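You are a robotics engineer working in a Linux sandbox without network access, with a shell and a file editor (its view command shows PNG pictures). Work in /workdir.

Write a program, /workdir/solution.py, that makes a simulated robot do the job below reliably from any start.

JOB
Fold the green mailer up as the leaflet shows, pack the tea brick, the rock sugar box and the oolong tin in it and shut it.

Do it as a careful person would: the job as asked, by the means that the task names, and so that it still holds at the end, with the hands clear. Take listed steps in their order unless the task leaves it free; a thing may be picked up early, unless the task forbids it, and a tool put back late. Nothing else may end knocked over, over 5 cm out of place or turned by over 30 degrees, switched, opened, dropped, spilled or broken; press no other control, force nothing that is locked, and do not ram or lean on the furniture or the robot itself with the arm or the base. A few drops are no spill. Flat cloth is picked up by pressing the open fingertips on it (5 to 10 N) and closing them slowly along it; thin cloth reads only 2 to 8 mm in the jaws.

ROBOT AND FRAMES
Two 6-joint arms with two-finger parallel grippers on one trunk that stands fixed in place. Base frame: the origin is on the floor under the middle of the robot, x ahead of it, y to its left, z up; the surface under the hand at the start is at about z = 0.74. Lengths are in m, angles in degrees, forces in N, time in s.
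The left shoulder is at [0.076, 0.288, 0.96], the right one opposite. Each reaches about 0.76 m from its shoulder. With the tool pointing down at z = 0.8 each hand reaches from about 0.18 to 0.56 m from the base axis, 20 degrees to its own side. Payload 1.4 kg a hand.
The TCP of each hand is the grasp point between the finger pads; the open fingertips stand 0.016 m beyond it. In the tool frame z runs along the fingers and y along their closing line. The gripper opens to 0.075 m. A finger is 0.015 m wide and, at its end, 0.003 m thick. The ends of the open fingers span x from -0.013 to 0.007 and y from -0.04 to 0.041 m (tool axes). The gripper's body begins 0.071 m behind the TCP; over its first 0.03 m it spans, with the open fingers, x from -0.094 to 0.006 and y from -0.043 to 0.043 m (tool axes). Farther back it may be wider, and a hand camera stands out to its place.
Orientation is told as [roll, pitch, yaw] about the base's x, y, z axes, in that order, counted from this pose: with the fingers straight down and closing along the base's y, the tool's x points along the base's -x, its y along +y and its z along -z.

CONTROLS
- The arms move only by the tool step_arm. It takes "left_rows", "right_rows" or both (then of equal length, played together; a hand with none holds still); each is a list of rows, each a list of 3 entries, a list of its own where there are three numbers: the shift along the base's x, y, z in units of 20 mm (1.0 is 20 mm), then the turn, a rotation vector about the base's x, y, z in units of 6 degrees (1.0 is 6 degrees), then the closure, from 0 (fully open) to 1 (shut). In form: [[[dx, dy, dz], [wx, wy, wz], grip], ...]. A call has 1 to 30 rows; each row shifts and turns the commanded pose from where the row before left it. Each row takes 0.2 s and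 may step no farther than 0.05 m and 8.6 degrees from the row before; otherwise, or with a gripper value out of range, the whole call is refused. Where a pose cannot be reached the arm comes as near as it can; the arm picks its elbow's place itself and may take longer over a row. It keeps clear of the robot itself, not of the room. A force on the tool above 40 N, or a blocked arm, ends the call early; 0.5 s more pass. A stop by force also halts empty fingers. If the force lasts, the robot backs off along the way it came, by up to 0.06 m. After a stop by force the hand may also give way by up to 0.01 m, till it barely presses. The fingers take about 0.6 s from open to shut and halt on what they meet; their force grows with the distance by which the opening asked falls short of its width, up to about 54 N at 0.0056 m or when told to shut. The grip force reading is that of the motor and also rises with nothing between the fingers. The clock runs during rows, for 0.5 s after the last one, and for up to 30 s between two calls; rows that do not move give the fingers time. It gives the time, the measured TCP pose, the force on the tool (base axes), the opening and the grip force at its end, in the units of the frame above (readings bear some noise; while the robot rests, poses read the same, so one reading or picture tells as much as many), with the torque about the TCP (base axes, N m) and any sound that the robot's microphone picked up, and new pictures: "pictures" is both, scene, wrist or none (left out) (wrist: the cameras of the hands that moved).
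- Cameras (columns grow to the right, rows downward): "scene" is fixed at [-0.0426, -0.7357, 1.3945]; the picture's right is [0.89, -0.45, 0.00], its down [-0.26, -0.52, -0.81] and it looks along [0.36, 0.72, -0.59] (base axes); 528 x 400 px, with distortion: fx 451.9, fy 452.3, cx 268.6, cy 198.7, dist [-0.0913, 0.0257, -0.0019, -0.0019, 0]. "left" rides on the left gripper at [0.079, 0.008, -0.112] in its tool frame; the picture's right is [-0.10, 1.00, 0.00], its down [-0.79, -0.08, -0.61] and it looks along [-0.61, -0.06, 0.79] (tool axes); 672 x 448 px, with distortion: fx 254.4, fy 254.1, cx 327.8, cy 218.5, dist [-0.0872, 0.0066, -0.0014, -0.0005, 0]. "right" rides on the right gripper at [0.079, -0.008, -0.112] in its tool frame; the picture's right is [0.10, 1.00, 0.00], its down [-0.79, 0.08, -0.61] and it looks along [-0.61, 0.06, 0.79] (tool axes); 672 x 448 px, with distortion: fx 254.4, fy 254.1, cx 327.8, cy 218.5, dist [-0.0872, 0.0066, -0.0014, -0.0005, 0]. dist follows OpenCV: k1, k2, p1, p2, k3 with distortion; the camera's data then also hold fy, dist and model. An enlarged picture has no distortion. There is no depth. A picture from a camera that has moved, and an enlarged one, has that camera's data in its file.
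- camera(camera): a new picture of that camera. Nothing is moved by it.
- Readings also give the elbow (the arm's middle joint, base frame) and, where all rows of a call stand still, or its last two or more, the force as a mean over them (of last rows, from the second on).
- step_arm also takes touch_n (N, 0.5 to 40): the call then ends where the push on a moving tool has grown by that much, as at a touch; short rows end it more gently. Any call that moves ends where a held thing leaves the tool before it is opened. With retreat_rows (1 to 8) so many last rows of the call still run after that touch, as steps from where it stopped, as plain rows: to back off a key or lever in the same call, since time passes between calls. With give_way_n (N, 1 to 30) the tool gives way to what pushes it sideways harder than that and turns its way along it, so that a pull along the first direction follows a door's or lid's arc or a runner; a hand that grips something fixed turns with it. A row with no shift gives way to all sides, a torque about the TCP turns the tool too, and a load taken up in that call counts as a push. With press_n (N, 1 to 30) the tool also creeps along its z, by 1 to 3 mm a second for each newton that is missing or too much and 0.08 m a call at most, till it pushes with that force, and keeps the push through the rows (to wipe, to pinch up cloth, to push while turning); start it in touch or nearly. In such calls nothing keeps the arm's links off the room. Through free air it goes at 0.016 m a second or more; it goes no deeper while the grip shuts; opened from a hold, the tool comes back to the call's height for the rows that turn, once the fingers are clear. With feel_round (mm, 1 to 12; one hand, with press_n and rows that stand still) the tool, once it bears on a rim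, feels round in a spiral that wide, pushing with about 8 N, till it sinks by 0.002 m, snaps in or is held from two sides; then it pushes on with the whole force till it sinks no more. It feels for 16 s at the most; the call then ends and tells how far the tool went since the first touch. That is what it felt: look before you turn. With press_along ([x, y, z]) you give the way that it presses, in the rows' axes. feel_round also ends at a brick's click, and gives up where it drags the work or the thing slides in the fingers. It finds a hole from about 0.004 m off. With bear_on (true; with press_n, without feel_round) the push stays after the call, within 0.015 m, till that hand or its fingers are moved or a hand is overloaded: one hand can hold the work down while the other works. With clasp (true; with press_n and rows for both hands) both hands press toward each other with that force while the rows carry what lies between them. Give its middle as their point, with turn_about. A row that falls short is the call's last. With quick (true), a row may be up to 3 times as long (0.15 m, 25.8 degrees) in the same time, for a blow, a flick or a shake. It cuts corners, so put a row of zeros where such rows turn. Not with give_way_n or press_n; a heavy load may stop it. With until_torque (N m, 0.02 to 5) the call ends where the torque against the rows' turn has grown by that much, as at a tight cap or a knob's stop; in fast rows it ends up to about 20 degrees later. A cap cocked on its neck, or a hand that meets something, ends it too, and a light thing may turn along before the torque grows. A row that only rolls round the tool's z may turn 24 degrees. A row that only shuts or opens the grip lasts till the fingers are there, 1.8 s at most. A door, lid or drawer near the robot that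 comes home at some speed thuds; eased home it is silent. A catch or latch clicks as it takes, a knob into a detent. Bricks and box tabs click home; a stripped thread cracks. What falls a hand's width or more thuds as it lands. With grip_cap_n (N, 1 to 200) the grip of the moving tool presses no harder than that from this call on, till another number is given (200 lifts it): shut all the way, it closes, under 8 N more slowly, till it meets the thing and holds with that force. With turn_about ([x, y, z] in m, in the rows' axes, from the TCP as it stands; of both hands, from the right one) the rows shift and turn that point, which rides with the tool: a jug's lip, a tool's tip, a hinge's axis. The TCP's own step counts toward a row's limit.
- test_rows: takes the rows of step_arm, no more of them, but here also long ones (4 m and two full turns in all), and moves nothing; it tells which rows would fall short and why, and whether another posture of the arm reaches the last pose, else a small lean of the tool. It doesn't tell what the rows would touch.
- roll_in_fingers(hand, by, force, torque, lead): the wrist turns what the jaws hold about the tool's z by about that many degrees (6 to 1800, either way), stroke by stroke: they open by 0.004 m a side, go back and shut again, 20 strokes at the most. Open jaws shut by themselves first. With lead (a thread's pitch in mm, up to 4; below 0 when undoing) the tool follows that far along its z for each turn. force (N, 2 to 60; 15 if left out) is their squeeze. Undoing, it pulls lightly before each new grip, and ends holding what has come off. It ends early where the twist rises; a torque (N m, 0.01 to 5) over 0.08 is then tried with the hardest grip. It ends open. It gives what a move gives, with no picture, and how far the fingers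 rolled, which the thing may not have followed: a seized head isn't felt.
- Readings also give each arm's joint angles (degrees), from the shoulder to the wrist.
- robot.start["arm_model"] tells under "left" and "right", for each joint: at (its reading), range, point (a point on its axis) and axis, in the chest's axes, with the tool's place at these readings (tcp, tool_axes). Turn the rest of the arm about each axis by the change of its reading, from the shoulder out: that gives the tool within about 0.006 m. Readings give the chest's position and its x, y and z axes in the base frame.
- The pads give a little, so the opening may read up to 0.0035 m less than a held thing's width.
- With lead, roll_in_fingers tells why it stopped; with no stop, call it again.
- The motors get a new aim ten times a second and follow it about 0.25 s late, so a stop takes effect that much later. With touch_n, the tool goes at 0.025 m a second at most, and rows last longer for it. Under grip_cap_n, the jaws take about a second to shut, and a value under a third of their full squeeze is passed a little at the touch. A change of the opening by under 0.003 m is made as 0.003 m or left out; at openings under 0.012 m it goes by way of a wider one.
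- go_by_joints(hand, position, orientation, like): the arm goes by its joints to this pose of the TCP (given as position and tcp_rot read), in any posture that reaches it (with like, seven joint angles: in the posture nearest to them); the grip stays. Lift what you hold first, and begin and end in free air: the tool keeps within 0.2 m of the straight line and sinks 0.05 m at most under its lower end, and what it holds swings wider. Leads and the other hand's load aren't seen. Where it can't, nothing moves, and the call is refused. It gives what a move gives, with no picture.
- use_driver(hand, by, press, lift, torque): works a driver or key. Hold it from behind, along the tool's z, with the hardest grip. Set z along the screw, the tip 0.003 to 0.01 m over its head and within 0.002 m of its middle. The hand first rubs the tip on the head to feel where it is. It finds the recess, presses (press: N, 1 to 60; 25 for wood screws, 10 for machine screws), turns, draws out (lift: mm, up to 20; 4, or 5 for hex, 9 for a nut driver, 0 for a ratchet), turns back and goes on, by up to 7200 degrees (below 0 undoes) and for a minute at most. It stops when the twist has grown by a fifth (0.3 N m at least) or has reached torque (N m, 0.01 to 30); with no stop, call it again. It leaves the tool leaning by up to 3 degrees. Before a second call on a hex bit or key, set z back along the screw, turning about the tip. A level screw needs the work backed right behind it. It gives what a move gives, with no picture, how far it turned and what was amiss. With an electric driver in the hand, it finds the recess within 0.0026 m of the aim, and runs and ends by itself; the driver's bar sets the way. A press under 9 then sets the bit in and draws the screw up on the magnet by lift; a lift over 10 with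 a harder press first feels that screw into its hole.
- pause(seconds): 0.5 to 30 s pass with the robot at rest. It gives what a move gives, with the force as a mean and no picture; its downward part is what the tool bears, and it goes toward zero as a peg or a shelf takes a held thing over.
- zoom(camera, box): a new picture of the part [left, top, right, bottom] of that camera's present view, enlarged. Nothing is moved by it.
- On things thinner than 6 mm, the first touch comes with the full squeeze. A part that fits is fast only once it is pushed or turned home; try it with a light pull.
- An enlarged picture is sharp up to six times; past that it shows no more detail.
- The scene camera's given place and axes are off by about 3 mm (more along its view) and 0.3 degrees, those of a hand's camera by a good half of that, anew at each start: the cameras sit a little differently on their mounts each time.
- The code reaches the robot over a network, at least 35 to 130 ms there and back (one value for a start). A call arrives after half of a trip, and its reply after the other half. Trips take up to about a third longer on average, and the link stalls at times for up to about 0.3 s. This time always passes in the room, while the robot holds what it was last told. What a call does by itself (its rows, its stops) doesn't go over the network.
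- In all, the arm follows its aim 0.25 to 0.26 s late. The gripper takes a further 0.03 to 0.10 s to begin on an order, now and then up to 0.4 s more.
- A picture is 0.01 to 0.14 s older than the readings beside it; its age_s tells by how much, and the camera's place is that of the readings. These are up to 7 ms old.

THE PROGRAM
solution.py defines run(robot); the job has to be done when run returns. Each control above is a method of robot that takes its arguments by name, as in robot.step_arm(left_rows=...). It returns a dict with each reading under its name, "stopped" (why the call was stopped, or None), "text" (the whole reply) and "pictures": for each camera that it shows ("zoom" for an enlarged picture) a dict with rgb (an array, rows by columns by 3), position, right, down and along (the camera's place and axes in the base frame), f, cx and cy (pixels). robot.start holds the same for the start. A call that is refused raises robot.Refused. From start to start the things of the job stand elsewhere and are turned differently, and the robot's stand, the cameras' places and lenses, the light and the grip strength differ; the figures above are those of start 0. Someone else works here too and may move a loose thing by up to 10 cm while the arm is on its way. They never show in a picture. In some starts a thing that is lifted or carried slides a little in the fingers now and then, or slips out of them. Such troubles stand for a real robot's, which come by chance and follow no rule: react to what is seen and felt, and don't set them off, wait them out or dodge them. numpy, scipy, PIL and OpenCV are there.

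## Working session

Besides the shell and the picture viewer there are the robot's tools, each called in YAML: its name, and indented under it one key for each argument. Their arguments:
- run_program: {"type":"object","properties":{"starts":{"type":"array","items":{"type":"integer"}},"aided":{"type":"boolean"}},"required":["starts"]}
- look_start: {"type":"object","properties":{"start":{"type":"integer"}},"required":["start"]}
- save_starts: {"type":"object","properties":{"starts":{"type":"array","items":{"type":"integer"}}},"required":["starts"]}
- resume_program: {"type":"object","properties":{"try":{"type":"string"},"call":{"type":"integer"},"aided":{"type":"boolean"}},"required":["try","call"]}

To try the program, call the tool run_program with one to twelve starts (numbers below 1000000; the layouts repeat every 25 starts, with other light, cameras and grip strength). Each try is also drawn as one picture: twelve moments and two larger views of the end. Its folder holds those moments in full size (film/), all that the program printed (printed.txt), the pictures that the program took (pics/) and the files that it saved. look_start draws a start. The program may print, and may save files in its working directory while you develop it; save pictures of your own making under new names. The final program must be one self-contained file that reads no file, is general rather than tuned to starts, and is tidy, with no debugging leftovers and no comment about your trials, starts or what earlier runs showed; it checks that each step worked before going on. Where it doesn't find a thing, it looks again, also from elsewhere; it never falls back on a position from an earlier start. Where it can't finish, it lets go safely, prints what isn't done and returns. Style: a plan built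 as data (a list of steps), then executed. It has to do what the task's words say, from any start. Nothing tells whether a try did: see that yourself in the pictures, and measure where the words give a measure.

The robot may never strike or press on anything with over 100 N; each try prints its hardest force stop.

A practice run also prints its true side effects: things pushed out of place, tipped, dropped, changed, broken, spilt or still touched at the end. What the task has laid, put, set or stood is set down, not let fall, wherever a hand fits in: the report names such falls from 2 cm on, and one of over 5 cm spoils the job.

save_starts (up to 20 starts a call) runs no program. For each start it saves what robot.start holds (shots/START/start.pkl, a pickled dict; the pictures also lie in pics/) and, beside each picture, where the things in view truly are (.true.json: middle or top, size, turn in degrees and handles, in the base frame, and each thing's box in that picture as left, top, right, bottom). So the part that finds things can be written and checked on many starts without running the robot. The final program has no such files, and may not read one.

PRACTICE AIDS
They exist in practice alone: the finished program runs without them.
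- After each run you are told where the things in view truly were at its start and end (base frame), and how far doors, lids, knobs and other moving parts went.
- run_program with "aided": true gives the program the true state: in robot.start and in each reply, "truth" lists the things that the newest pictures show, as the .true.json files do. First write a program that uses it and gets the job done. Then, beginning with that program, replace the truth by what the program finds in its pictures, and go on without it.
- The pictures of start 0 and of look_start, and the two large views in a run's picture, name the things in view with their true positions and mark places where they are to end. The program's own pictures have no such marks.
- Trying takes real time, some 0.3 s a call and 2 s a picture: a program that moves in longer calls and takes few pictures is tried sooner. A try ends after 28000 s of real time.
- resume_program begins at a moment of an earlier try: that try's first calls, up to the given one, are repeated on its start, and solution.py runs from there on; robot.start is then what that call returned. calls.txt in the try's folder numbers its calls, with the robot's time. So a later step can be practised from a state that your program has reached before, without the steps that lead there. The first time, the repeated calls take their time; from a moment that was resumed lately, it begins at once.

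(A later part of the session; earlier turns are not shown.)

run_program:
  starts: [4]
  aided: true

```text
start 4: the program ran to its end; ended at 20 s after 18 calls; force stops 0; side effects: none; picture: runs/016_start4/film.png
truly, at the start (base frame, m): green mailer middle [0.446, 0.029, 0.741], turned -128.0 degrees; tea brick middle [0.437, -0.287, 0.749], turned -113.0 degrees; green mailer inside top [0.449, 0.027, 0.743], turned -128.0 degrees; rock sugar box middle [0.363, -0.252, 0.75], turned 88.0 degrees; oolong tin middle [0.494, 0.299, 0.75], turned -98.0 degrees; green mailer right inner wall middle [0.329, -0.123, 0.741], turned to 0.0 degrees (shut 90.0, open 0.0); green mailer right wall top middle [0.348, -0.097, 0.741], turned to 0.0 degrees (shut 90.0, open 0.0); green mailer right outer wall middle [0.368, -0.072, 0.741], turned to -0.0 degrees (shut 90.0, open 0.0); green mailer right front ear middle [0.303, -0.014, 0.741], turned to -0.0 degrees (shut 90.0, open 0.0); green mailer right back ear middle [0.441, -0.119, 0.741], turned to 0.0 degrees (shut 90.0, open 0.0); green mailer front wall middle [0.376, 0.083, 0.741], turned to 0.0 degrees (shut 90.0, open 0.0); green mailer right lid wing middle [0.519, -0.163, 0.741], turned to 0.0 degrees (shut 90.0, open 0.0); green mailer back wall middle [0.516, -0.024, 0.741], turned to -0.0 degrees (shut 90.0, open 0.0); green mailer left front ear middle [0.451, 0.178, 0.741], turned to -0.0 degrees (shut 90.0, open 0.0); green mailer lid middle [0.584, -0.077, 0.741], turned to -0.0 degrees (shut 90.0, open 0.0); green mailer left outer wall middle [0.523, 0.131, 0.741], turned to -0.0 degrees (shut 90.0, open 0.0)
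truly, at the end (base frame, m): green mailer middle [0.448, 0.008, 0.742], turned -126.0 degrees; tea brick middle [0.437, -0.287, 0.749], turned -113.0 degrees; green mailer inside top [0.451, 0.005, 0.743], turned -126.0 degrees; rock sugar box middle [0.363, -0.252, 0.75], turned 88.0 degrees; oolong tin middle [0.494, 0.299, 0.75], turned -98.0 degrees; green mailer left outer wall middle [0.523, 0.111, 0.742], turned to 0.0 degrees (shut 90.0, open 0.0); green mailer front wall middle [0.377, 0.059, 0.742], turned to 0.0 degrees (shut 90.0, open 0.0); green mailer back wall middle [0.519, -0.044, 0.742], turned to -0.0 degrees (shut 90.0, open 0.0); green mailer left front ear middle [0.449, 0.157, 0.742], turned to 0.0 degrees (shut 90.0, open 0.0); green mailer left wall top middle [0.542, 0.137, 0.742], turned to -0.0 degrees (shut 90.0, open 0.0); green mailer left back ear middle [0.589, 0.055, 0.742], turned to 0.0 degrees (shut 90.0, open 0.0); green mailer right front ear middle [0.307, -0.039, 0.742], turned to 0.0 degrees (shut 90.0, open 0.0); green mailer left inner wall middle [0.561, 0.163, 0.742], turned to -0.0 degrees (shut 90.0, open 0.0); green mailer right outer wall middle [0.373, -0.095, 0.742], turned to 0.0 degrees (shut 90.0, open 0.0); green mailer right wall top middle [0.354, -0.122, 0.742], turned to -0.0 degrees (shut 90.0, open 0.0); green mailer lid middle [0.589, -0.095, 0.741], turned to 0.0 degrees (shut 90.0, open 0.0)
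truly, parts that move: green mailer right inner wall turns from 90 (shut) to 0 (open) degrees: 0 at the start, 0 to 0 on the way, -0 at the end; green mailer right wall top turns from 90 (shut) to 0 (open) degrees: 0 at the start, 0 to 0 on the way, -0 at the end; green mailer right outer wall turns from 90 (shut) to 0 (open) degrees: -0 at the start, -0 to -0 on the way, 0 at the end; green mailer right front ear turns from 90 (shut) to 0 (open) degrees: -0 at the start, -0 to -0 on the way, 0 at the end; green mailer right back ear turns from 90 (shut) to 0 (open) degrees: 0 at the start, 0 to 0 on the way, 0 at the end; green mailer front wall turns from 90 (shut) to 0 (open) degrees: 0 at the start, 0 to 0 on the way, 0 at the end; green mailer right lid wing turns from 90 (shut) to 0 (open) degrees: 0 at the start, 0 to 0 on the way, 0 at the end; green mailer back wall turns from 90 (shut) to 0 (open) degrees: -0 at the start, -0 to -0 on the way, -0 at the end
14.  74.   2.] y-125.0 t0
LIMIT left [28.2 83.2 15.6 86.9 72.   2.8]
LIMIT left [26.8 84.  15.6 89.  69.7 -3.5]
LIMIT left [25.6 84.9 15.6 91.3 67.7 -9.8]
LIMIT left [25.6 84.9 15.6 91.3 67.7 -9.8]
LIMIT left [25.6 84.9 15.6 91.3 67.7 -9.8]
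STOP None ['right hand out of reach, approached as far as the arm can: row 8 (row 8: the arm would meet the other arm; short by 0.011 m and 2.0 degrees)']
LIMIT left [25.7 83.8 15.6 81.9 66.7 -9.2]
LIMIT left [25.6 85.2 15.6 84.  67.  -9.4]
LIMIT left [25.6 86.6 15.6 86.1 67.3 -9.6]
LIMIT left [25.6 88.  15.6 88.2 67.7 -9.8]
LIMIT left [25.6 88.  15.6 88.2 67.7 -9.8]
STOP None ['left hand out of reach, approached as far as the arm can: row 1 (row 1: the arm would meet the other arm; short by 0.016 m and 3.0 degrees)']
LIMIT left [25.7 87.8 16.8 80.8 69.8 -9.6]
LIMIT left [25.6 90.2 17.4 81.9 71.5 -9.6]
LIMIT left [25.6 92.5 18.1 83.2 73.1 -9.3]
LIMIT left [25.6 94.9 18.8 84.5 74.6 -8.8]
STOP None ['left hand out of reach, approached as far as the arm can: row 1 (row 1: the arm would meet the other arm; short by 0.026 m and 4.0 degrees)']
STOP None ['right hand out of reach, approached as far as the arm can: row 1 (row 1: the arm would meet the other arm; short by 0.015 m and 5.0 degrees)']
STOP None ['right hand out of reach, approached as far as the arm can: row 1 (row 1: the arm would meet the other arm; short by 0.019 m and 5.0 degrees)']
STOP None ['right hand out of reach, approached as far as the arm can: row 1 (row 1: the arm would meet the other arm; short by 0.007 m and 2.0 degrees)']
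#13 r aim [111.4 -97.2 129.1] err [0. 0. 0.] F [-0.1  0.5  0.3] w 74.9 |  box[-2. 13.  2.] y-126.0 t0
#14 a20  box[-2. 13.  2.] y-126.0 t0
STOP None ['right hand out of reach, approached as far as the arm can: row 1 (row 1: the arm would meet the other arm; short by 0.009 m and 3.0 degrees)']
#15 r aim [111.4 -97.2 129.1] err [0. 0. 0.] F [ 0.1  0.1 -0.9] w 74.9 |  box[-2. 13.  2.] y-126.0 t0
STOP None ['right hand out of reach, approached as far as the arm can: row 1 (row 1: the arm would meet the other arm; short by 0.008 m and 2.0 degrees)']
#16 r aim [111.4 -97.2 129.1] err [0. 0. 0.] F [0.2 0.3 0.1] w 74.9 |  box[-2. 13.  2.] y-126.0 t0
#17 a40  box[-2. 13.  2.] y-126.0 t0
STOP None ['right hand out of reach, approached as far as the arm can: row 1 (row 1: the arm would meet the other arm; short by 0.008 m and 3.0 degrees)']
#18 r aim [111.4 -97.2 129.1] err [0. 0. 0.] F [-0.   0.6 -0.2] w 74.9 |  box[-2. 13.  2.] y-126.0 t0
```

```bash
cd /workdir; ls dev runs; cat dev/kin.py; cat dev/rb.py
```

```text
dev:
base.py
cal0.pkl
cal0.py
cal1.py
cal2.py
cal21.pkl
cal4.pkl
e1.py
e2.py
e3.py
e4.py
e5.py
e6.py
kin.py
kin0.py
lay.py
mont.py
rb.py
rect.py
rect2.py
stiff.py
summ.py

runs:
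003_start0
004_start8
005_start8
006_start8
007_start0
007_start21
007_start4
008_start21
009_start21
010_start21
011_start21
012_start0
013_start0
014_start0
015_start0
016_start4
import numpy as np, json, pickle, cv2, time
from scipy.spatial.transform import Rotation as Rot
from scipy.optimize import least_squares
from scipy import ndimage
from PIL import Image
np.set_printoptions(precision=1,suppress=True,linewidth=200)
HANDS=('left','right')
SIDE={'left':1.,'right':-1.}
R0=np.diag([-1.,1,-1])
def rotv(v):
    return cv2.Rodrigues(np.radians(np.asarray(v,float)))[0]
def logr(R): return Rot.from_matrix(R).as_rotvec(degrees=True)
def Rx(a): return rotv([a,0,0])
def Ry(a): return rotv([0,a,0])
def Rz(a): return rotv([0,0,a])
def rpy(r,p,y): return Rz(y)@Ry(p)@Rx(r)@R0
def pose(p,R=np.eye(3)):
    T=np.eye(4);T[:3,:3]=R;T[:3,3]=p;return T
def inv(T): return pose(-T[:3,:3].T@T[:3,3],T[:3,:3].T)
def app(T,P): return np.asarray(P,float)@T[:3,:3].T+T[:3,3]
QLO=np.array([-148,-88,2,-88,2,-118.]);QHI=np.array([173,118,175,88,178,118.])
def frames(h,q):
    s=SIDE[h]
    F=[pose([60,300*s,960],Rz(-s*q[0]))]
    for p,R in (([20,0,0],Ry(q[1])),([0,0,264],Ry(q[2]-90)),([245,0,60],Ry(q[3]-90)),([0,0,-74],Rx(s*(q[4]-90))),([0,0,0],Rz(s*q[5])),([-44,0,-166.3],R0)):
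        F.append(F[-1]@pose(p,R))
    return F
def fk(h,q): return frames(h,q)[-1]
def ik(h,T):
    s=SIDE[h];R=T[:3,:3]
    W=app(T,[-44,0,-166.3])-[60,300*s,960]
    a=np.degrees(np.arctan2(W[1],W[0]))
    M=Rz(-a)@R@R0
    phi=np.arctan2(M[0,2],M[2,2]); d5=np.degrees(np.arcsin(np.clip(-M[1,2],-1,1))); d6=np.degrees(np.arctan2(M[1,0],M[1,1]))
    u=np.hypot(W[0],W[1])-20+74*np.sin(phi); w=W[2]+74*np.cos(phi)
    l2=np.hypot(245,60);r=np.hypot(u,w)
    c=(r*r-264**2-l2**2)/(2*264*l2)
    e=np.arccos(np.clip(c,-1,1))
    q2=np.degrees(np.arctan2(u,w)-np.arctan2(l2*np.sin(e),264+l2*np.cos(e)))
    q3=np.degrees(e+np.arctan2(60,245))
    q=np.array([-s*a,q2,q3,np.degrees(phi)+180-q2-q3,90+s*d5,s*d6])
    m=min((q-QLO).min(),(QHI-q).min(),(516-r)/2)
    return q,m
def joints(rep,h): return np.array(rep[h+'_joint angles'])[[0,1,3,4,5,6]]
def meas(rep,h): return pose(np.array(rep[h+'_position'])*1e3,rpy(*rep[h+'_tcp_rot']))
def campose(c):
    R=np.array([c['right'],c['down'],c['along']]).T
    U,_,V=np.linalg.svd(R)
    return pose(np.array(c['position'])*1e3,U@V)
def pix(c,Pc):
    z=np.maximum(Pc[...,2],1.);x=Pc[...,0]/z;y=Pc[...,1]/z
    if c.get('dist') is not None:
        k1,k2,p1,p2,k3=c['dist'];r=np.minimum(x*x+y*y,3.5);k=1+k1*r+k2*r*r
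        x,y=x*k+2*p1*x*y+p2*(r+2*x*x),y*k+p1*(r+2*y*y)+2*p2*x*y
    return np.stack([c['f']*x+c['cx'],c.get('fy',c['f'])*y+c['cy']],-1)
HALF=[(0,-107),(7,-109.5),(10.5,-117.6),(94.8,-117.6),(94.8,-116),(125.5,-114),(150.6,-99.5),(150.6,-66),(147,-63),(120,-62.5),(120,-60.5),(157.4,-60.5),(157.4,-56.8),(220.7,-53.3),
 (220.7,53.3),(157.4,56.8),(157.4,60.5),(120,60.5),(120,62.5),(147,63),(150.8,66),(150.8,99),(126.5,113),(96,115),(96,117.3),(88,118),(93.8,120.3),(105.5,126),(113,131.7),(127,149),(137.3,168.3),(137.3,208.3),(88.5,225.7),(88.5,232.4),(83.3,232.6),(83.3,262),(80,273),(72,281.5),(60.5,284.3),(0,284.3)]
OUT=np.array(HALF+[(-x,y) for x,y in HALF[-2:0:-1]],float)
def outline(step=4):
    P=[];N=[]
    for a,b in zip(OUT,np.roll(OUT,-1,0)):
        L=np.linalg.norm(b-a)
        if L<9: continue
        t=(b-a)/L
        for s in np.arange(3,L-2.5,step):
            p=a+t*s
            if abs(p[0])>218 and 17<abs(p[1])<46: continue
            if 110<abs(p[0])<153 and 59<abs(p[1])<64: continue
            P.append([*p,2.7]);N.append([t[1],-t[0],0])
    return np.array(P),np.array(N)
def green(rgb):
    a=rgb.astype(np.float32);return a[...,1]-0.6*a[...,0]-0.4*a[...,2]
def samp(im,u): return cv2.remap(im,u[...,0].astype(np.float32),u[...,1].astype(np.float32),cv2.INTER_LINEAR,borderMode=cv2.BORDER_CONSTANT,borderValue=np.nan)
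def fit_flat(c,T,reach=(25,14,7,4,3)):
    """T: blank->camera"""
    P,N=outline();g=cv2.GaussianBlur(green(c['rgb']),(0,0),0.7);lum=c['rgb'].astype(np.float32).mean(2)
    for r in reach:
        u=pix(c,app(T,P));n=pix(c,app(T,P+N))-u
        t=pix(c,app(T,P+N[:,[1,0,2]]*[-1,1,0]))-u;t/=np.linalg.norm(t,axis=1)[:,None]+1e-9
        n-=t*(n*t).sum(1)[:,None];n/=np.linalg.norm(n,axis=1)[:,None]+1e-9
        s=np.arange(-r-6,r+6.1,0.5)
        U=u[:,None]+s[None,:,None]*n[:,None]
        G=samp(g,U);Lm=samp(lum,U)
        D=np.nan_to_num(-ndimage.gaussian_filter1d(G,2,axis=1,order=1))
        D[:,:12]=0;D[:,-12:]=0
        k=D.argmax(1).clip(12,len(s)-13);i=np.arange(len(k))
        gi=G[i,k-6];go=G[i,k+6]
        ok=(gi-go>10)&(Lm[i,k+10]>1.1*Lm[i,k-6])&(app(T,P)[:,2]>30)&(k>12)&(k<len(s)-13)
        a,b,cc=D[i,k-1],D[i,k],D[i,k+1]
        off=s[k]+0.25*(a-cc)/np.minimum(a-2*b+cc,-1e-6)
        Q=(u+off[:,None]*n)[ok];Pk=P[ok];nk=n[ok]
        if ok.sum()<20: return None
        f=lambda x:((pix(c,app(T@pose(x[:3],rotv(x[3:])),Pk))-Q)*nk).sum(1)
        o=least_squares(f,np.zeros(6),loss='cauchy',f_scale=max(r/5,0.5))
        T=T@pose(o.x[:3],rotv(o.x[3:]))
    return T,(Pk,Q,nk),np.median(abs(o.fun)),np.linalg.inv(o.jac.T@o.jac+1e-9*np.eye(6))
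def jac(h,q,p=None):
    F=frames(h,q);s=SIDE[h];p=F[-1][:3,3] if p is None else p
    A=np.array([F[j][:3,k]*g for j,(k,g) in enumerate(zip([2,1,1,1,0,2],[-s,1,1,1,s,s]))])
    return np.vstack([np.cross(A,p-np.array([f[:3,3] for f in F[:6]])).T/1e3,A.T])
AXI=[2,1,1,1,0,2]
def lerp(A,B,s): return pose(A[:3,3]*(1-s)+B[:3,3]*s,rotv(logr(B[:3,:3]@A[:3,:3].T)*s)@A[:3,:3])
KQ=np.array([80,80,80,10,10,10.])
TIP=pose([-1,0,16])
class Rb:
    """poses are true fingertip poses"""
    def __init__(s,robot,off):
        s.r=robot; s.last=robot.start; s.log=[]; s.off=off
        s.cmd={h:meas(s.last,h) for h in HANDS}
        s.aim={h:s.at(h) for h in HANDS}
        s.grip={h:float(np.clip(1-s.last[h+'_gripper_width']/0.075,0,1)) for h in HANDS}
        s.F={h:np.zeros(3) for h in HANDS};s.pt={h:np.zeros(3) for h in HANDS};s.quiet=False;s.B=np.eye(4);s.n=0
    def at(s,h): return fk(h,ik(h,meas(s.last,h))[0]+s.off[h])@TIP
    def raw(s,h,T,F):
        q,m=ik(h,T@inv(TIP));q=q-s.off[h]+np.degrees(jac(h,q,app(T,s.pt[h]))[:3].T@F/KQ)
        if min((q-QLO).min(),(QHI-q).min())<1 or m<-8: print('LIMIT',h,q)
        return fk(h,q)
    def play(s,paths,pictures='none',hold=0,**kw):
        n=max(len(p) for p in paths.values())+hold;a={}
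        for h,p in paths.items():
            rows=[];A=s.cmd[h]
            for i in range(n):
                T,g,F=p[min(i,len(p)-1)];C=s.raw(h,T,F)
                rows.append([((C[:3,3]-A[:3,3])/20).tolist(),(logr(C[:3,:3]@A[:3,:3].T)/6).tolist(),float(g)]);A=C
            a[h+'_rows']=rows;s.cmd[h]=A;s.aim[h]=T;s.grip[h]=g;s.F[h]=F
        for i in range(0,n,30):
            s.last=s.r.step_arm(**{k:x[i:i+30] for k,x in a.items()},pictures=pictures if i+30>=n else 'none',**kw);s.n+=1
            x=[k+': '+str(v) for k,v in s.last.items() if 'reach' in k]
            if s.last['stopped'] or x:
                print('STOP',s.last['stopped'],x)
                for h in paths: s.cmd[h]=meas(s.last,h);s.aim[h]=s.at(h)
                break
        s.log.append(dict(s.last)|{'cmd':dict(s.cmd),'aim':dict(s.aim)})
        if not s.quiet:
            print('#%d'%s.n,*[f"{h[0]} aim {app(inv(s.B),s.aim[h][:3,3])} err {s.B[:3,:3].T@(s.at(h)[:3,3]-s.aim[h][:3,3])} F {s.B[:3,:3].T@s.last[h+'_ft_force']} w {s.last[h+'_gripper_width']*1e3:.1f} |" for h in paths],s.angles(),*[v for k,v in s.last.items() if 'sound' in k or 'heard' in k])
        return s.last
    def line(s,h,Ts,g=None,v=40,w=7):
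        A=s.aim[h];F0=s.F[h];g=s.grip[h] if g is None else g;P=[]
        for T in (Ts if isinstance(Ts,list) else [Ts]):
            F=np.zeros(3)
            if isinstance(T,tuple): T,F=T[0],s.B[:3,:3]@np.array(T[1],float)
            n=max(1,int(np.ceil(max(np.linalg.norm(F-F0)/4,np.linalg.norm(T[:3,3]-A[:3,3])/v,np.linalg.norm(logr(T[:3,:3]@A[:3,:3].T))/w))))
            P+=[(lerp(A,T,(i+1)/n),g,F0+(F-F0)*(i+1)/n) for i in range(n)];A=T;F0=F
        return P
    def go(s,v=40,w=6,g={},**kw):
        return s.play({h:s.line(h,kw.pop(h),g.get(h),v,w) for h in HANDS if h in kw},**kw)
    def truth(s,rep=None):
        t=(rep or s.last).get('truth') or []
        return {x['name'].replace('green mailer ',''):x for x in (t['things'] if isinstance(t,dict) else t)}
    def angles(s,rep=None):
        T=s.truth(rep);o=' '.join('%s=%.0f'%(''.join(w[0] for w in n.split()),x['now']) for n,x in sorted(T.items()) if abs(x.get('now',0))>.5)
        if 'green mailer' in T: m=T['green mailer'];o+=' box%s y%s t%s'%(app(inv(s.B),np.array(m['centre'])*1e3).round(),m['yaw'],m['tilt'])
        return o
    def snap(s,name,P=None,half=90):
        sc=s.r.start['pictures'].get('scene') or SC
        u=pix(sc,app(inv(campose(sc)),app(s.B,[0,0,30] if P is None else P)))
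        r=s.r.zoom(camera='scene',box=[int(max(0,u[0]-half)),int(max(0,u[1]-half*.75)),int(min(528,u[0]+half)),int(min(400,u[1]+half*.75))]);s.n+=1
        Image.fromarray(np.clip(r['pictures']['zoom']['rgb']*1.3,0,255).astype(np.uint8)).save(name+'.png');print('#%d'%s.n,name,s.angles(r))
    def save(s): pickle.dump(s.log,open('log.pkl','wb'))
OFF21={'left':np.array([-2.06,1.86,-2.2,5.14,-1.95,-2.69]),'right':np.array([.31,-.21,.7,-1.02,.49,-1.59])}
B21=pose([492,-70,740],Rz(2))
def wsnap(b,h,name,half=56):
    r=b.r.zoom(camera=h,box=[328-half+(-5 if h=='left' else 5),195-half*2//3,328+half+(-5 if h=='left' else 5),195+half*2//3]);b.n+=1
    Image.fromarray(np.clip(r['pictures']['zoom']['rgb']*1.3,0,255).astype(np.uint8)).save(name+'.png')
OFF0={'left':np.array([-.84,2.01,-2.27,5.33,2.28,-2.78]),'right':np.array([.57,-.17,1.15,-2.24,1.44,1.62])}
B0=pose([400,-20,740],Rz(-37))
def reB(b):
    m=b.truth().get('green mailer')
    if m: b.B=pose([m['centre'][0]*1e3,m['centre'][1]*1e3,740],Rz(m['yaw']))
OFF4={'left':np.array([-1.18,1.54,-1.84,3.11,-.41,-1.51]),'right':np.array([.36,-.45,1.54,-2.37,.22,-1.43])}
B4=pose([446,29,740],Rz(-128))
```

View /workdir/start0/pics/000_scene.png

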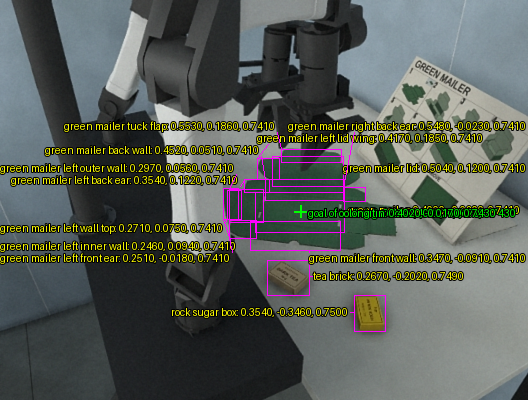

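```bash
cd /workdir; cat dev/e6.py; cat runs/016_start4/printed.txt | cut -c1-260; cat dev/e5.py; cat dev/mont.py; cat dev/lay.py
```

```text
def run(robot):
    b=Rb(robot,OFF4);b.B=B4
    P=lambda x,y,z,r=0,p=0,yw=0:b.B@pose([x,y,z],rpy(0,0,yw)@np.eye(3) if r==p==0 else Rx(r)@Ry(p)@rpy(0,0,yw))
    b.quiet=True
    b.go(left=P(0,30,100,0,0,90),right=pose([330,-250,900],rpy(0,0,0)))
    b.go(left=P(0,30,15,0,0,90),hold=1)
    b.go(left=P(0,30,0,0,0,90),hold=1,v=10)
    b.go(left=(P(0,30,0,0,0,90),[0,0,-9]),hold=1)
    b.quiet=False
    b.B=pose([362,0,740],Rz(-90))
    b.go(left=(P(0,30,0,0,0,90),[0,0,-9]),hold=2,v=15,w=4)
    b.go(left=P(0,30,0,0,0,90))
    b.go(left=P(0,30,40,0,0,90))
    reB(b)
    b.quiet=True
    H=P(-50,35,-2,-10,-25,90)
    b.go(left=P(-50,35,30,-10,-25,90),right=P(60,-150,120,0,0,180),g={'left':1})
    b.go(left=H,v=10,hold=1)
    b.go(left=(H,[0,0,-20]))
    b.pt['right']=np.array([0,37.5,0])
    G=lambda x,y,z,r=35:P(x,y,z,r,0,180)@pose([0,-37.5,0])
    x=60
    b.go(right=G(x,-140,30))
    b.go(right=G(x,-135,-15),hold=1)
    b.quiet=False
    def arc(a,rad=47,d=4,ft=0):
        t=np.radians(a);e=np.array([0,-np.cos(t),np.sin(t)]);n=np.array([0,np.sin(t),np.cos(t)])
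        return np.array([x,-59,0])+rad*e-d*n
    for a in (20,40):
        b.go(right=[G(*arc(k),r=35) for k in np.arange(-15,a+1,5)],hold=1,v=8)
        b.snap('a%d'%a)
        b.go(right=[G(*arc(k),r=35) for k in np.arange(a,-16,-5)],hold=1,v=8)
    b.save()
LIMIT left [37.  70.8 15.6 91.2 90.5  4.7]
LIMIT left [36.6 73.9 15.6 87.7 90.4 -1. ]
LIMIT left [36.6 76.8 15.6 84.8 90.4 -1. ]
#5 l aim [ 0. 30.  0.] err [  2.1  15.8 -11.7] F [2.3 2.8 5.8] w 74.9 |  box[-10.  81.   1.] y-125.0 t0
#6 l aim [ 0. 30.  0.] err [1.5 5.  4.5] F [-0.4 -0.1  1.2] w 74.9 |  box[-14.  74.   2.] y-125.0 t0
#7 l aim [ 0. 30. 40.] err [-4.  -0.5 -5.3] F [ 0.1 -0.8  0.4] w 74.9 |  box[-14.  74.   2.] y-125.0 t0
LIMIT left [28.2 83.2 15.6 86.9 72.   2.8]
LIMIT left [26.8 84.  15.6 89.  69.7 -3.5]
LIMIT left [25.6 84.9 15.6 91.3 67.7 -9.8]
LIMIT left [25.6 84.9 15.6 91.3 67.7 -9.8]
LIMIT left [25.6 84.9 15.6 91.3 67.7 -9.8]
STOP None ['right hand out of reach, approached as far as the arm can: row 8 (row 8: the arm would meet the other arm; short by 0.011 m and 2.0 degrees)']
LIMIT left [25.7 83.8 15.6 81.9 66.7 -9.2]
LIMIT left [25.6 85.2 15.6 84.  67.  -9.4]
LIMIT left [25.6 86.6 15.6 86.1 67.3 -9.6]
LIMIT left [25.6 88.  15.6 88.2 67.7 -9.8]
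LIMIT left [25.6 88.  15.6 88.2 67.7 -9.8]
STOP None ['left hand out of reach, approached as far as the arm can: row 1 (row 1: the arm would meet the other arm; short by 0.016 m and 3.0 degrees)']
LIMIT left [25.7 87.8 16.8 80.8 69.8 -9.6]
LIMIT left [25.6 90.2 17.4 81.9 71.5 -9.6]
LIMIT left [25.6 92.5 18.1 83.2 73.1 -9.3]
LIMIT left [25.6 94.9 18.8 84.5 74.6 -8.8]
STOP None ['left hand out of reach, approached as far as the arm can: row 1 (row 1: the arm would meet the other arm; short by 0.026 m and 4.0 degrees)']
STOP None ['right hand out of reach, approached as far as the arm can: row 1 (row 1: the arm would meet the other arm; short by 0.015 m and 5.0 degrees)']
STOP None ['right hand out of reach, approached as far as the arm can: row 1 (row 1: the arm would meet the other arm; short by 0.019 m and 5.0 degrees)']
STOP None ['right hand out of reach, approached as far as the arm can: row 1 (row 1: the arm would meet the other arm; short by 0.007 m and 2.0 degrees)']
#13 r aim [111.4 -97.2 129.1] err [0. 0. 0.] F [-0.1  0.5  0.3] w 74.9 |  box[-2. 13.  2.] y-126.0 t0
#14 a20  box[-2. 13.  2.] y-126.0 t0
STOP None ['right hand out of reach, approached as far as the arm can: row 1 (row 1: the arm would meet the other arm; short by 0.009 m and 3.0 degrees)']
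#15 r aim [111.4 -97.2 129.1] err [0. 0. 0.] F [ 0.1  0.1 -0.9] w 74.9 |  box[-2. 13.  2.] y-126.0 t0
STOP None ['right hand out of reach, approached as far as the arm can: row 1 (row 1: the arm would meet the other arm; short by 0.008 m and 2.0 degrees)']
#16 r aim [111.4 -97.2 129.1] err [0. 0. 0.] F [0.2 0.3 0.1] w 74.9 |  box[-2. 13.  2.] y-126.0 t0
#17 a40  box[-2. 13.  2.] y-126.0 t0
STOP None ['right hand out of reach, approached as far as the arm can: row 1 (row 1: the arm would meet the other arm; short by 0.008 m and 3.0 degrees)']
#18 r aim [111.4 -97.2 129.1] err [0. 0. 0.] F [-0.   0.6 -0.2] w 74.9 |  box[-2. 13.  2.] y-126.0 t0
def run(robot):
    b=Rb(robot,OFF0);B=b.B=B0
    P=lambda x,y,z,r=0,p=0,yw=0:b.B@pose([x,y,z],rpy(r,p,yw))
    F=lambda *a:P(*a)@pose([0,37.5,0])
    b.quiet=True;b.pt['right']=np.array([0,-37.5,0])
    x=30
    b.go(left=P(-40,40,100,0,0,0),right=P(x,-130,100,0,0,0),g={'left':1,'right':0})
    H=P(-20,15,-3,-30,0,0)
    b.go(left=P(-20,15,20,-30,0,0),right=P(x,-110,40,20,0,0),hold=2)
    b.go(left=H,v=10)
    b.go(left=(H,[0,-3,-26]),hold=2)
    for r,N in ((12,5),(12,9),(25,9),(35,9)):
        reB(b)
        b.quiet=True
        b.go(right=F(x,-135,30,r,0,0),hold=1)
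        b.go(right=F(x,-122,8,r,0,0),hold=1)
        b.go(right=F(x,-122,-2,r,0,0),hold=1)
        b.go(right=(F(x,-122,-3,r,0,0),[0,0,-3]),hold=1)
        b.go(right=[(F(x,-115,-3,r,0,0),[0,f,-4]) for f in np.linspace(1,N,6)],hold=1,v=5)
        o=[]
        for z,fz in ((-3,-4),(-3,-2),(-3,-1),(-3,0),(-1,0),(1,0),(3,0),(6,0),(9,0),(12,0),(16,0),(20,0),(25,0)):
            b.go(right=(F(x,-115+z*z/116*(z>0),z,r,0,0),[0,N,fz]),v=3)
            p=app(inv(b.B)@b.at('right'),[0,-37.5,0])
            t=b.truth()
            o.append('%.0f,%.1f:%s'%(p[1],p[2],t.get('front wall',{}).get('now')))
            if p[1]>-95: break
        print(r,N,*o,b.angles())
        b.go(right=F(x,-135,30,r,0,0),hold=1)
        print(b.angles())
    b.save()
import sys
from PIL import Image
def mont(files,out='/workdir/view/a.png',cols=3,scale=1):
    ims=[Image.open(f).convert('RGB') for f in files]
    ims=[i.resize((int(i.width*scale),int(i.height*scale)),Image.LANCZOS) for i in ims]
    w=max(i.width for i in ims);h=max(i.height for i in ims)
    W=Image.new('RGB',(w*min(cols,len(ims)),h*((len(ims)+cols-1)//cols)))
    for k,i in enumerate(ims): W.paste(i,(w*(k%cols),h*(k//cols)))
    W.save(out)
if __name__=='__main__':
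    mont(sys.argv[3:],cols=int(sys.argv[1]),scale=float(sys.argv[2]))
import sys;sys.path.insert(0,'dev')
from kin import *
s_=4
X,Y=np.meshgrid(np.arange(1050,50,-s_),np.arange(700,-800,-s_),indexing='ij')
ims=[]
for s in range(25):
    d=pickle.load(open(f'shots/{s}/start.pkl','rb'));c=d['pictures']['scene']
    u=pix(c,app(inv(campose(c)),np.stack([X,Y,X*0+740],-1))).astype(np.float32)
    im=cv2.remap(c['rgb'],u[...,0],u[...,1],cv2.INTER_LINEAR)
    for x in (200,400,600,800): cv2.line(im,(0,(1050-x)//s_),(400,(1050-x)//s_),(255,0,0),1)
    for y in (-300,0,300): cv2.line(im,((700-y)//s_,0),((700-y)//s_,400),(255,0,0),1)
    cv2.putText(im,str(s),(2,15),0,0.6,(255,255,0),2)
    ims.append(im)
Image.fromarray(np.vstack([np.hstack(ims[i:i+5]) for i in range(0,25,5)])).save('view/a.png')
```

```bash
cd /workdir; cat dev/cal2.py; cat dev/e3.py | head -80; ls view; python3 - <<'E'
import json,glob
for k in range(25):
    t=json.load(open(glob.glob(f'shots/{k}/pics/*scene.true.json')[0]))
    th=t['things'] if isinstance(t,dict) else t
    d={x['name']:x for x in th}
    s=f'{k:2d}'
    for n in ('green mailer','tea brick','rock sugar box','oolong tin'):
        x=d.get(n)
        s+=' | %s'%(('%4d %4d %4d'%(x['centre'][0]*1e3,x['centre'][1]*1e3,x.get('yaw',0))) if x else '   -         ')
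    print(s)
print(json.dumps(th,indent=0)[:1500])
E
```

```text
exec(open('dev/cal1.py').read().split('for s in (0,4,21)')[0])
for s in (0,4,21):
    B,D=pickle.load(open(f'dev/cal{s}.pkl','rb'))
    for h in HANDS:
        d=[x for x in D if x['h']==h and x['res']<0.4]
        pq=np.array([0,0,90,90,90,0])
        for x in d: x['q']=ik(h,x['M'])[0];x['g']=grav(h,x['q']);x['dir']=np.sign(x['q']-pq);pq=x['q']
        for mode in ('off','off+dir','off+dir+g','off+dir+g+geo','off+dir+g+harm'):
            def T(x,p):
                dq=p[:6].copy()
                if '+g' in mode: dq[1:5]+=p[15:19]*x['g'][1:5]
                if 'dir' in mode: dq+=p[19:25]*x['dir']
                if 'harm' in mode: dq+=p[25:31]*np.sin(np.radians(x['q']-[40,40,80,45,90,0]))+p[31:37]*(np.cos(np.radians(x['q']-[40,40,80,45,90,0]))-1)
                F=frames(h,x['q']+dq)
                E=F[-1]
                if 'geo' in mode:
                    for j in range(5,-1,-1):
                        G=F[j]@pose(p[25+6*j:28+6*j],rotv(p[28+6*j:31+6*j]/3))@inv(F[j]);E=G@E
                return E@x['X']@pose(p[6:9],rotv(p[9:12]))
            def f(p,rep=False):
                Bb=B@pose([p[12],p[13],0],Rz(p[14]));r=[]
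                for x in d:
                    if rep:
                        E=inv(Bb@inv(x['T'])@inv(x['X']))@T(x,p)@inv(x['X'])
                        r.append(np.r_[E[:3,3],logr(E[:3,:3])*3])
                    else:
                        E=inv(x['T'])@inv(T(x,p))@Bb
                        r.append(np.linalg.cholesky(np.linalg.inv(x['cov']*9+np.diag([.04]*3+[.002]*3))).T@np.r_[E[:3,3],logr(E[:3,:3])])
                if rep: return np.array(r)
                return np.r_[np.ravel(r),p[6:9]/3,p[9:12]/.3,p[12:15]/.5,p[15:]*.7]
            o=least_squares(f,np.zeros(61 if 'geo' in mode else 37 if 'harm' in mode else 25))
            r=f(o.x,True)
            print(s,h,mode,'%.0f'%o.cost,'rms',r.std(0),'off',o.x[:6],'cam',o.x[6:9],'g',o.x[15:19],'dir',o.x[19:25],o.x[25:31] if 'harm' in mode else '')
def run(robot):
    b=Rb(robot); sc=robot.start['pictures']['scene']
    b.go(left=([0.25,0.5,1.0],rpy(0,0,0)),right=([0.62,-0.5,1.1],rpy(0,-40,0)))
    b.go(right=([0.25,-0.6,1.0],rpy(0,0,-50)))
    b.go(right=([0.05,-0.6,1.0],rpy(0,0,-90)))
    u=proj(sc,[0.44,0,0.74])
    i=0
    for du in (-80,0,80):
        for dv in (-60,0,60):
            b.zoom('scene',[u[0]+du-50,u[1]+dv-38,u[0]+du+50,u[1]+dv+38],f't{i}'); i+=1
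    b.save()
a.png
flat.png
sc0.png
sc18.png
sc9.png
 0 |  400  -20  -37 |  267 -202  -67 |  354 -346   63 |  271  373   -1
 1 |  440  -79    1 |  369 -382   -7 |  478 -285 -161 |  355  316   75
 2 |  373  136 -124 |  568 -159 -163 |  437 -325  177 |  417  387  107
 3 |  333  -35  -59 |  303 -259  -54 |  617 -127  -76 |  358  308  122
 4 |  446   29 -128 |  437 -287 -113 |  363 -252   88 |  494  299  -98
 5 |  377  -43  -78 |  302 -269   37 |  480 -301  -15 |  312  277  112
 6 |  406   -4 -107 |  388 -309  -31 |  511 -383   25 |  313  193 -149
 7 |  363   63  -88 |  432 -210  -64 |  558 -197    8 |  446  309  -52
 8 |  512  -31   64 |  487 -304   40 |  629 -330   55 |  509  254   13
 9 |  407 -121   46 |  253 -483  114 |  342 -539 -129 |  388  177   48
10 |  506  -41   45 |  427 -316   25 |  437 -512   30 |  579  237  -28
11 |  522   44  131 |  416 -421 -141 |  409 -306   76 |  494  278  -25
12 |  436  -62  -20 |  296 -271  143 |  453 -312  -87 |  360  334 -117
13 |  446  -67 -168 |  294 -229   18 |  522 -408 -117 |  327  201  -40
14 |  548   28  107 |  394 -370 -131 |  568 -237   -9 |  360  180 -128
15 |  461  -22  -44 |  340 -262   70 |  603 -291  100 |  339  242  -99
16 |  442 -153  155 |  260 -452   82 |  539 -464 -132 |  409  247 -137
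17 |  404  -38 -138 |  320 -328   63 |  447 -344   16 |  413  443 -146
18 |  556  166  119 |  461 -232  132 |  353 -258   75 |  487  450    0
19 |  470   36 -160 |  388 -351   93 |  477 -402  -62 |  354  263 -151
20 |  387   25 -178 |  554 -354   33 |  374 -383  -19 |  314  211  109
21 |  492  -70    2 |  368 -311  -57 |  500 -269   40 |  342  217 -101
22 |  460   82  -33 |  331 -412  -42 |  460 -351 -151 |  333  331   96
23 |  543  -89   94 |  528 -390   16 |  425 -316  -23 |  487  207   97
24 |  373 -167  -84 |  636 -333   62 |  321 -464  -94 |  360  150 -103
[
{
"name": "green mailer",
"centre": [
0.373,
-0.167,
0.741
],
"size": [
0.196,
0.118,
0.003
],
"yaw": -84.0,
"tilt": 0,
"foot_top_z": [
0.74,
0.743
],
"box": [
218,
187,
304,
254
]
},
{
"name": "tea brick",
"centre": [
0.636,
-0.333,
0.749
],
"size": [
0.07,
0.045,
0.018
],
"yaw": 62.0,
"tilt": 0,
"foot_top_z": [
0.74,
0.758
],
"box": [
390,
220,
416,
250
]
},
{
"name": "green mailer inside",
"top": [
0.377,
-0.167,
0.743
],
"size": [
0.152,
0.091
],
"yaw": -84.0
},
{
"name": "rock sugar box",
"centre": [
0.321,
-0.464,
0.75
],
"size": [
0.066,
0.042,
0.02
],
"yaw": -94.0,
"tilt": 0,
"foot_top_z": [
0.74,
0.76
],
"box": [
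270,
307,
305,
349
]
},
{
"name": "oolong tin",
"centre": [
0.36,
0.15,
0.75
],
"size": [
0.053,
0.053,
0.021
],
"yaw": -103.0,
"tilt": 0,
"foot_top_z": [
0.74,
0.761
]
},
{
"name": "green mailer left front ear",
"centre": [
0.275,
-0.056,
0.741
],
"handles": [
[
0.277,
-0.035,
0.741
]
],
"moves": "turns",
"axis": [
0.99,
0.1,
0.0
],
"pivot": [
0.276,
-0.082,
0.741
],
"now": -0.0,
"shut_open": [
90.0,
0.0
],
"box": [
192,
189,
217,
207
]
},
{
"name": "green mailer left wall top",
"centre": [
0.357,
-0.008,
0.741
],
"moves": "turns",
"axis": [
0.99,
0.1,
0.0
],
"pivot": [
0.358,
-0.012,
0.741
],
"now": 0.0,
"shut_open": [
90.0,
0.0
],
"box": [
209,
174,
252,
187
]
},
{
"name": "green mailer left outer wall",
"centre": [
0.361,
-0.041,
0.741
],
"moves": "turns",
"axis": [
0.99,
0.1,
0.0
],
"pivot": [
0.364,
-0.07,
0.741
],
"now": -0.0,
"shut_open": [
90.0,
0
```

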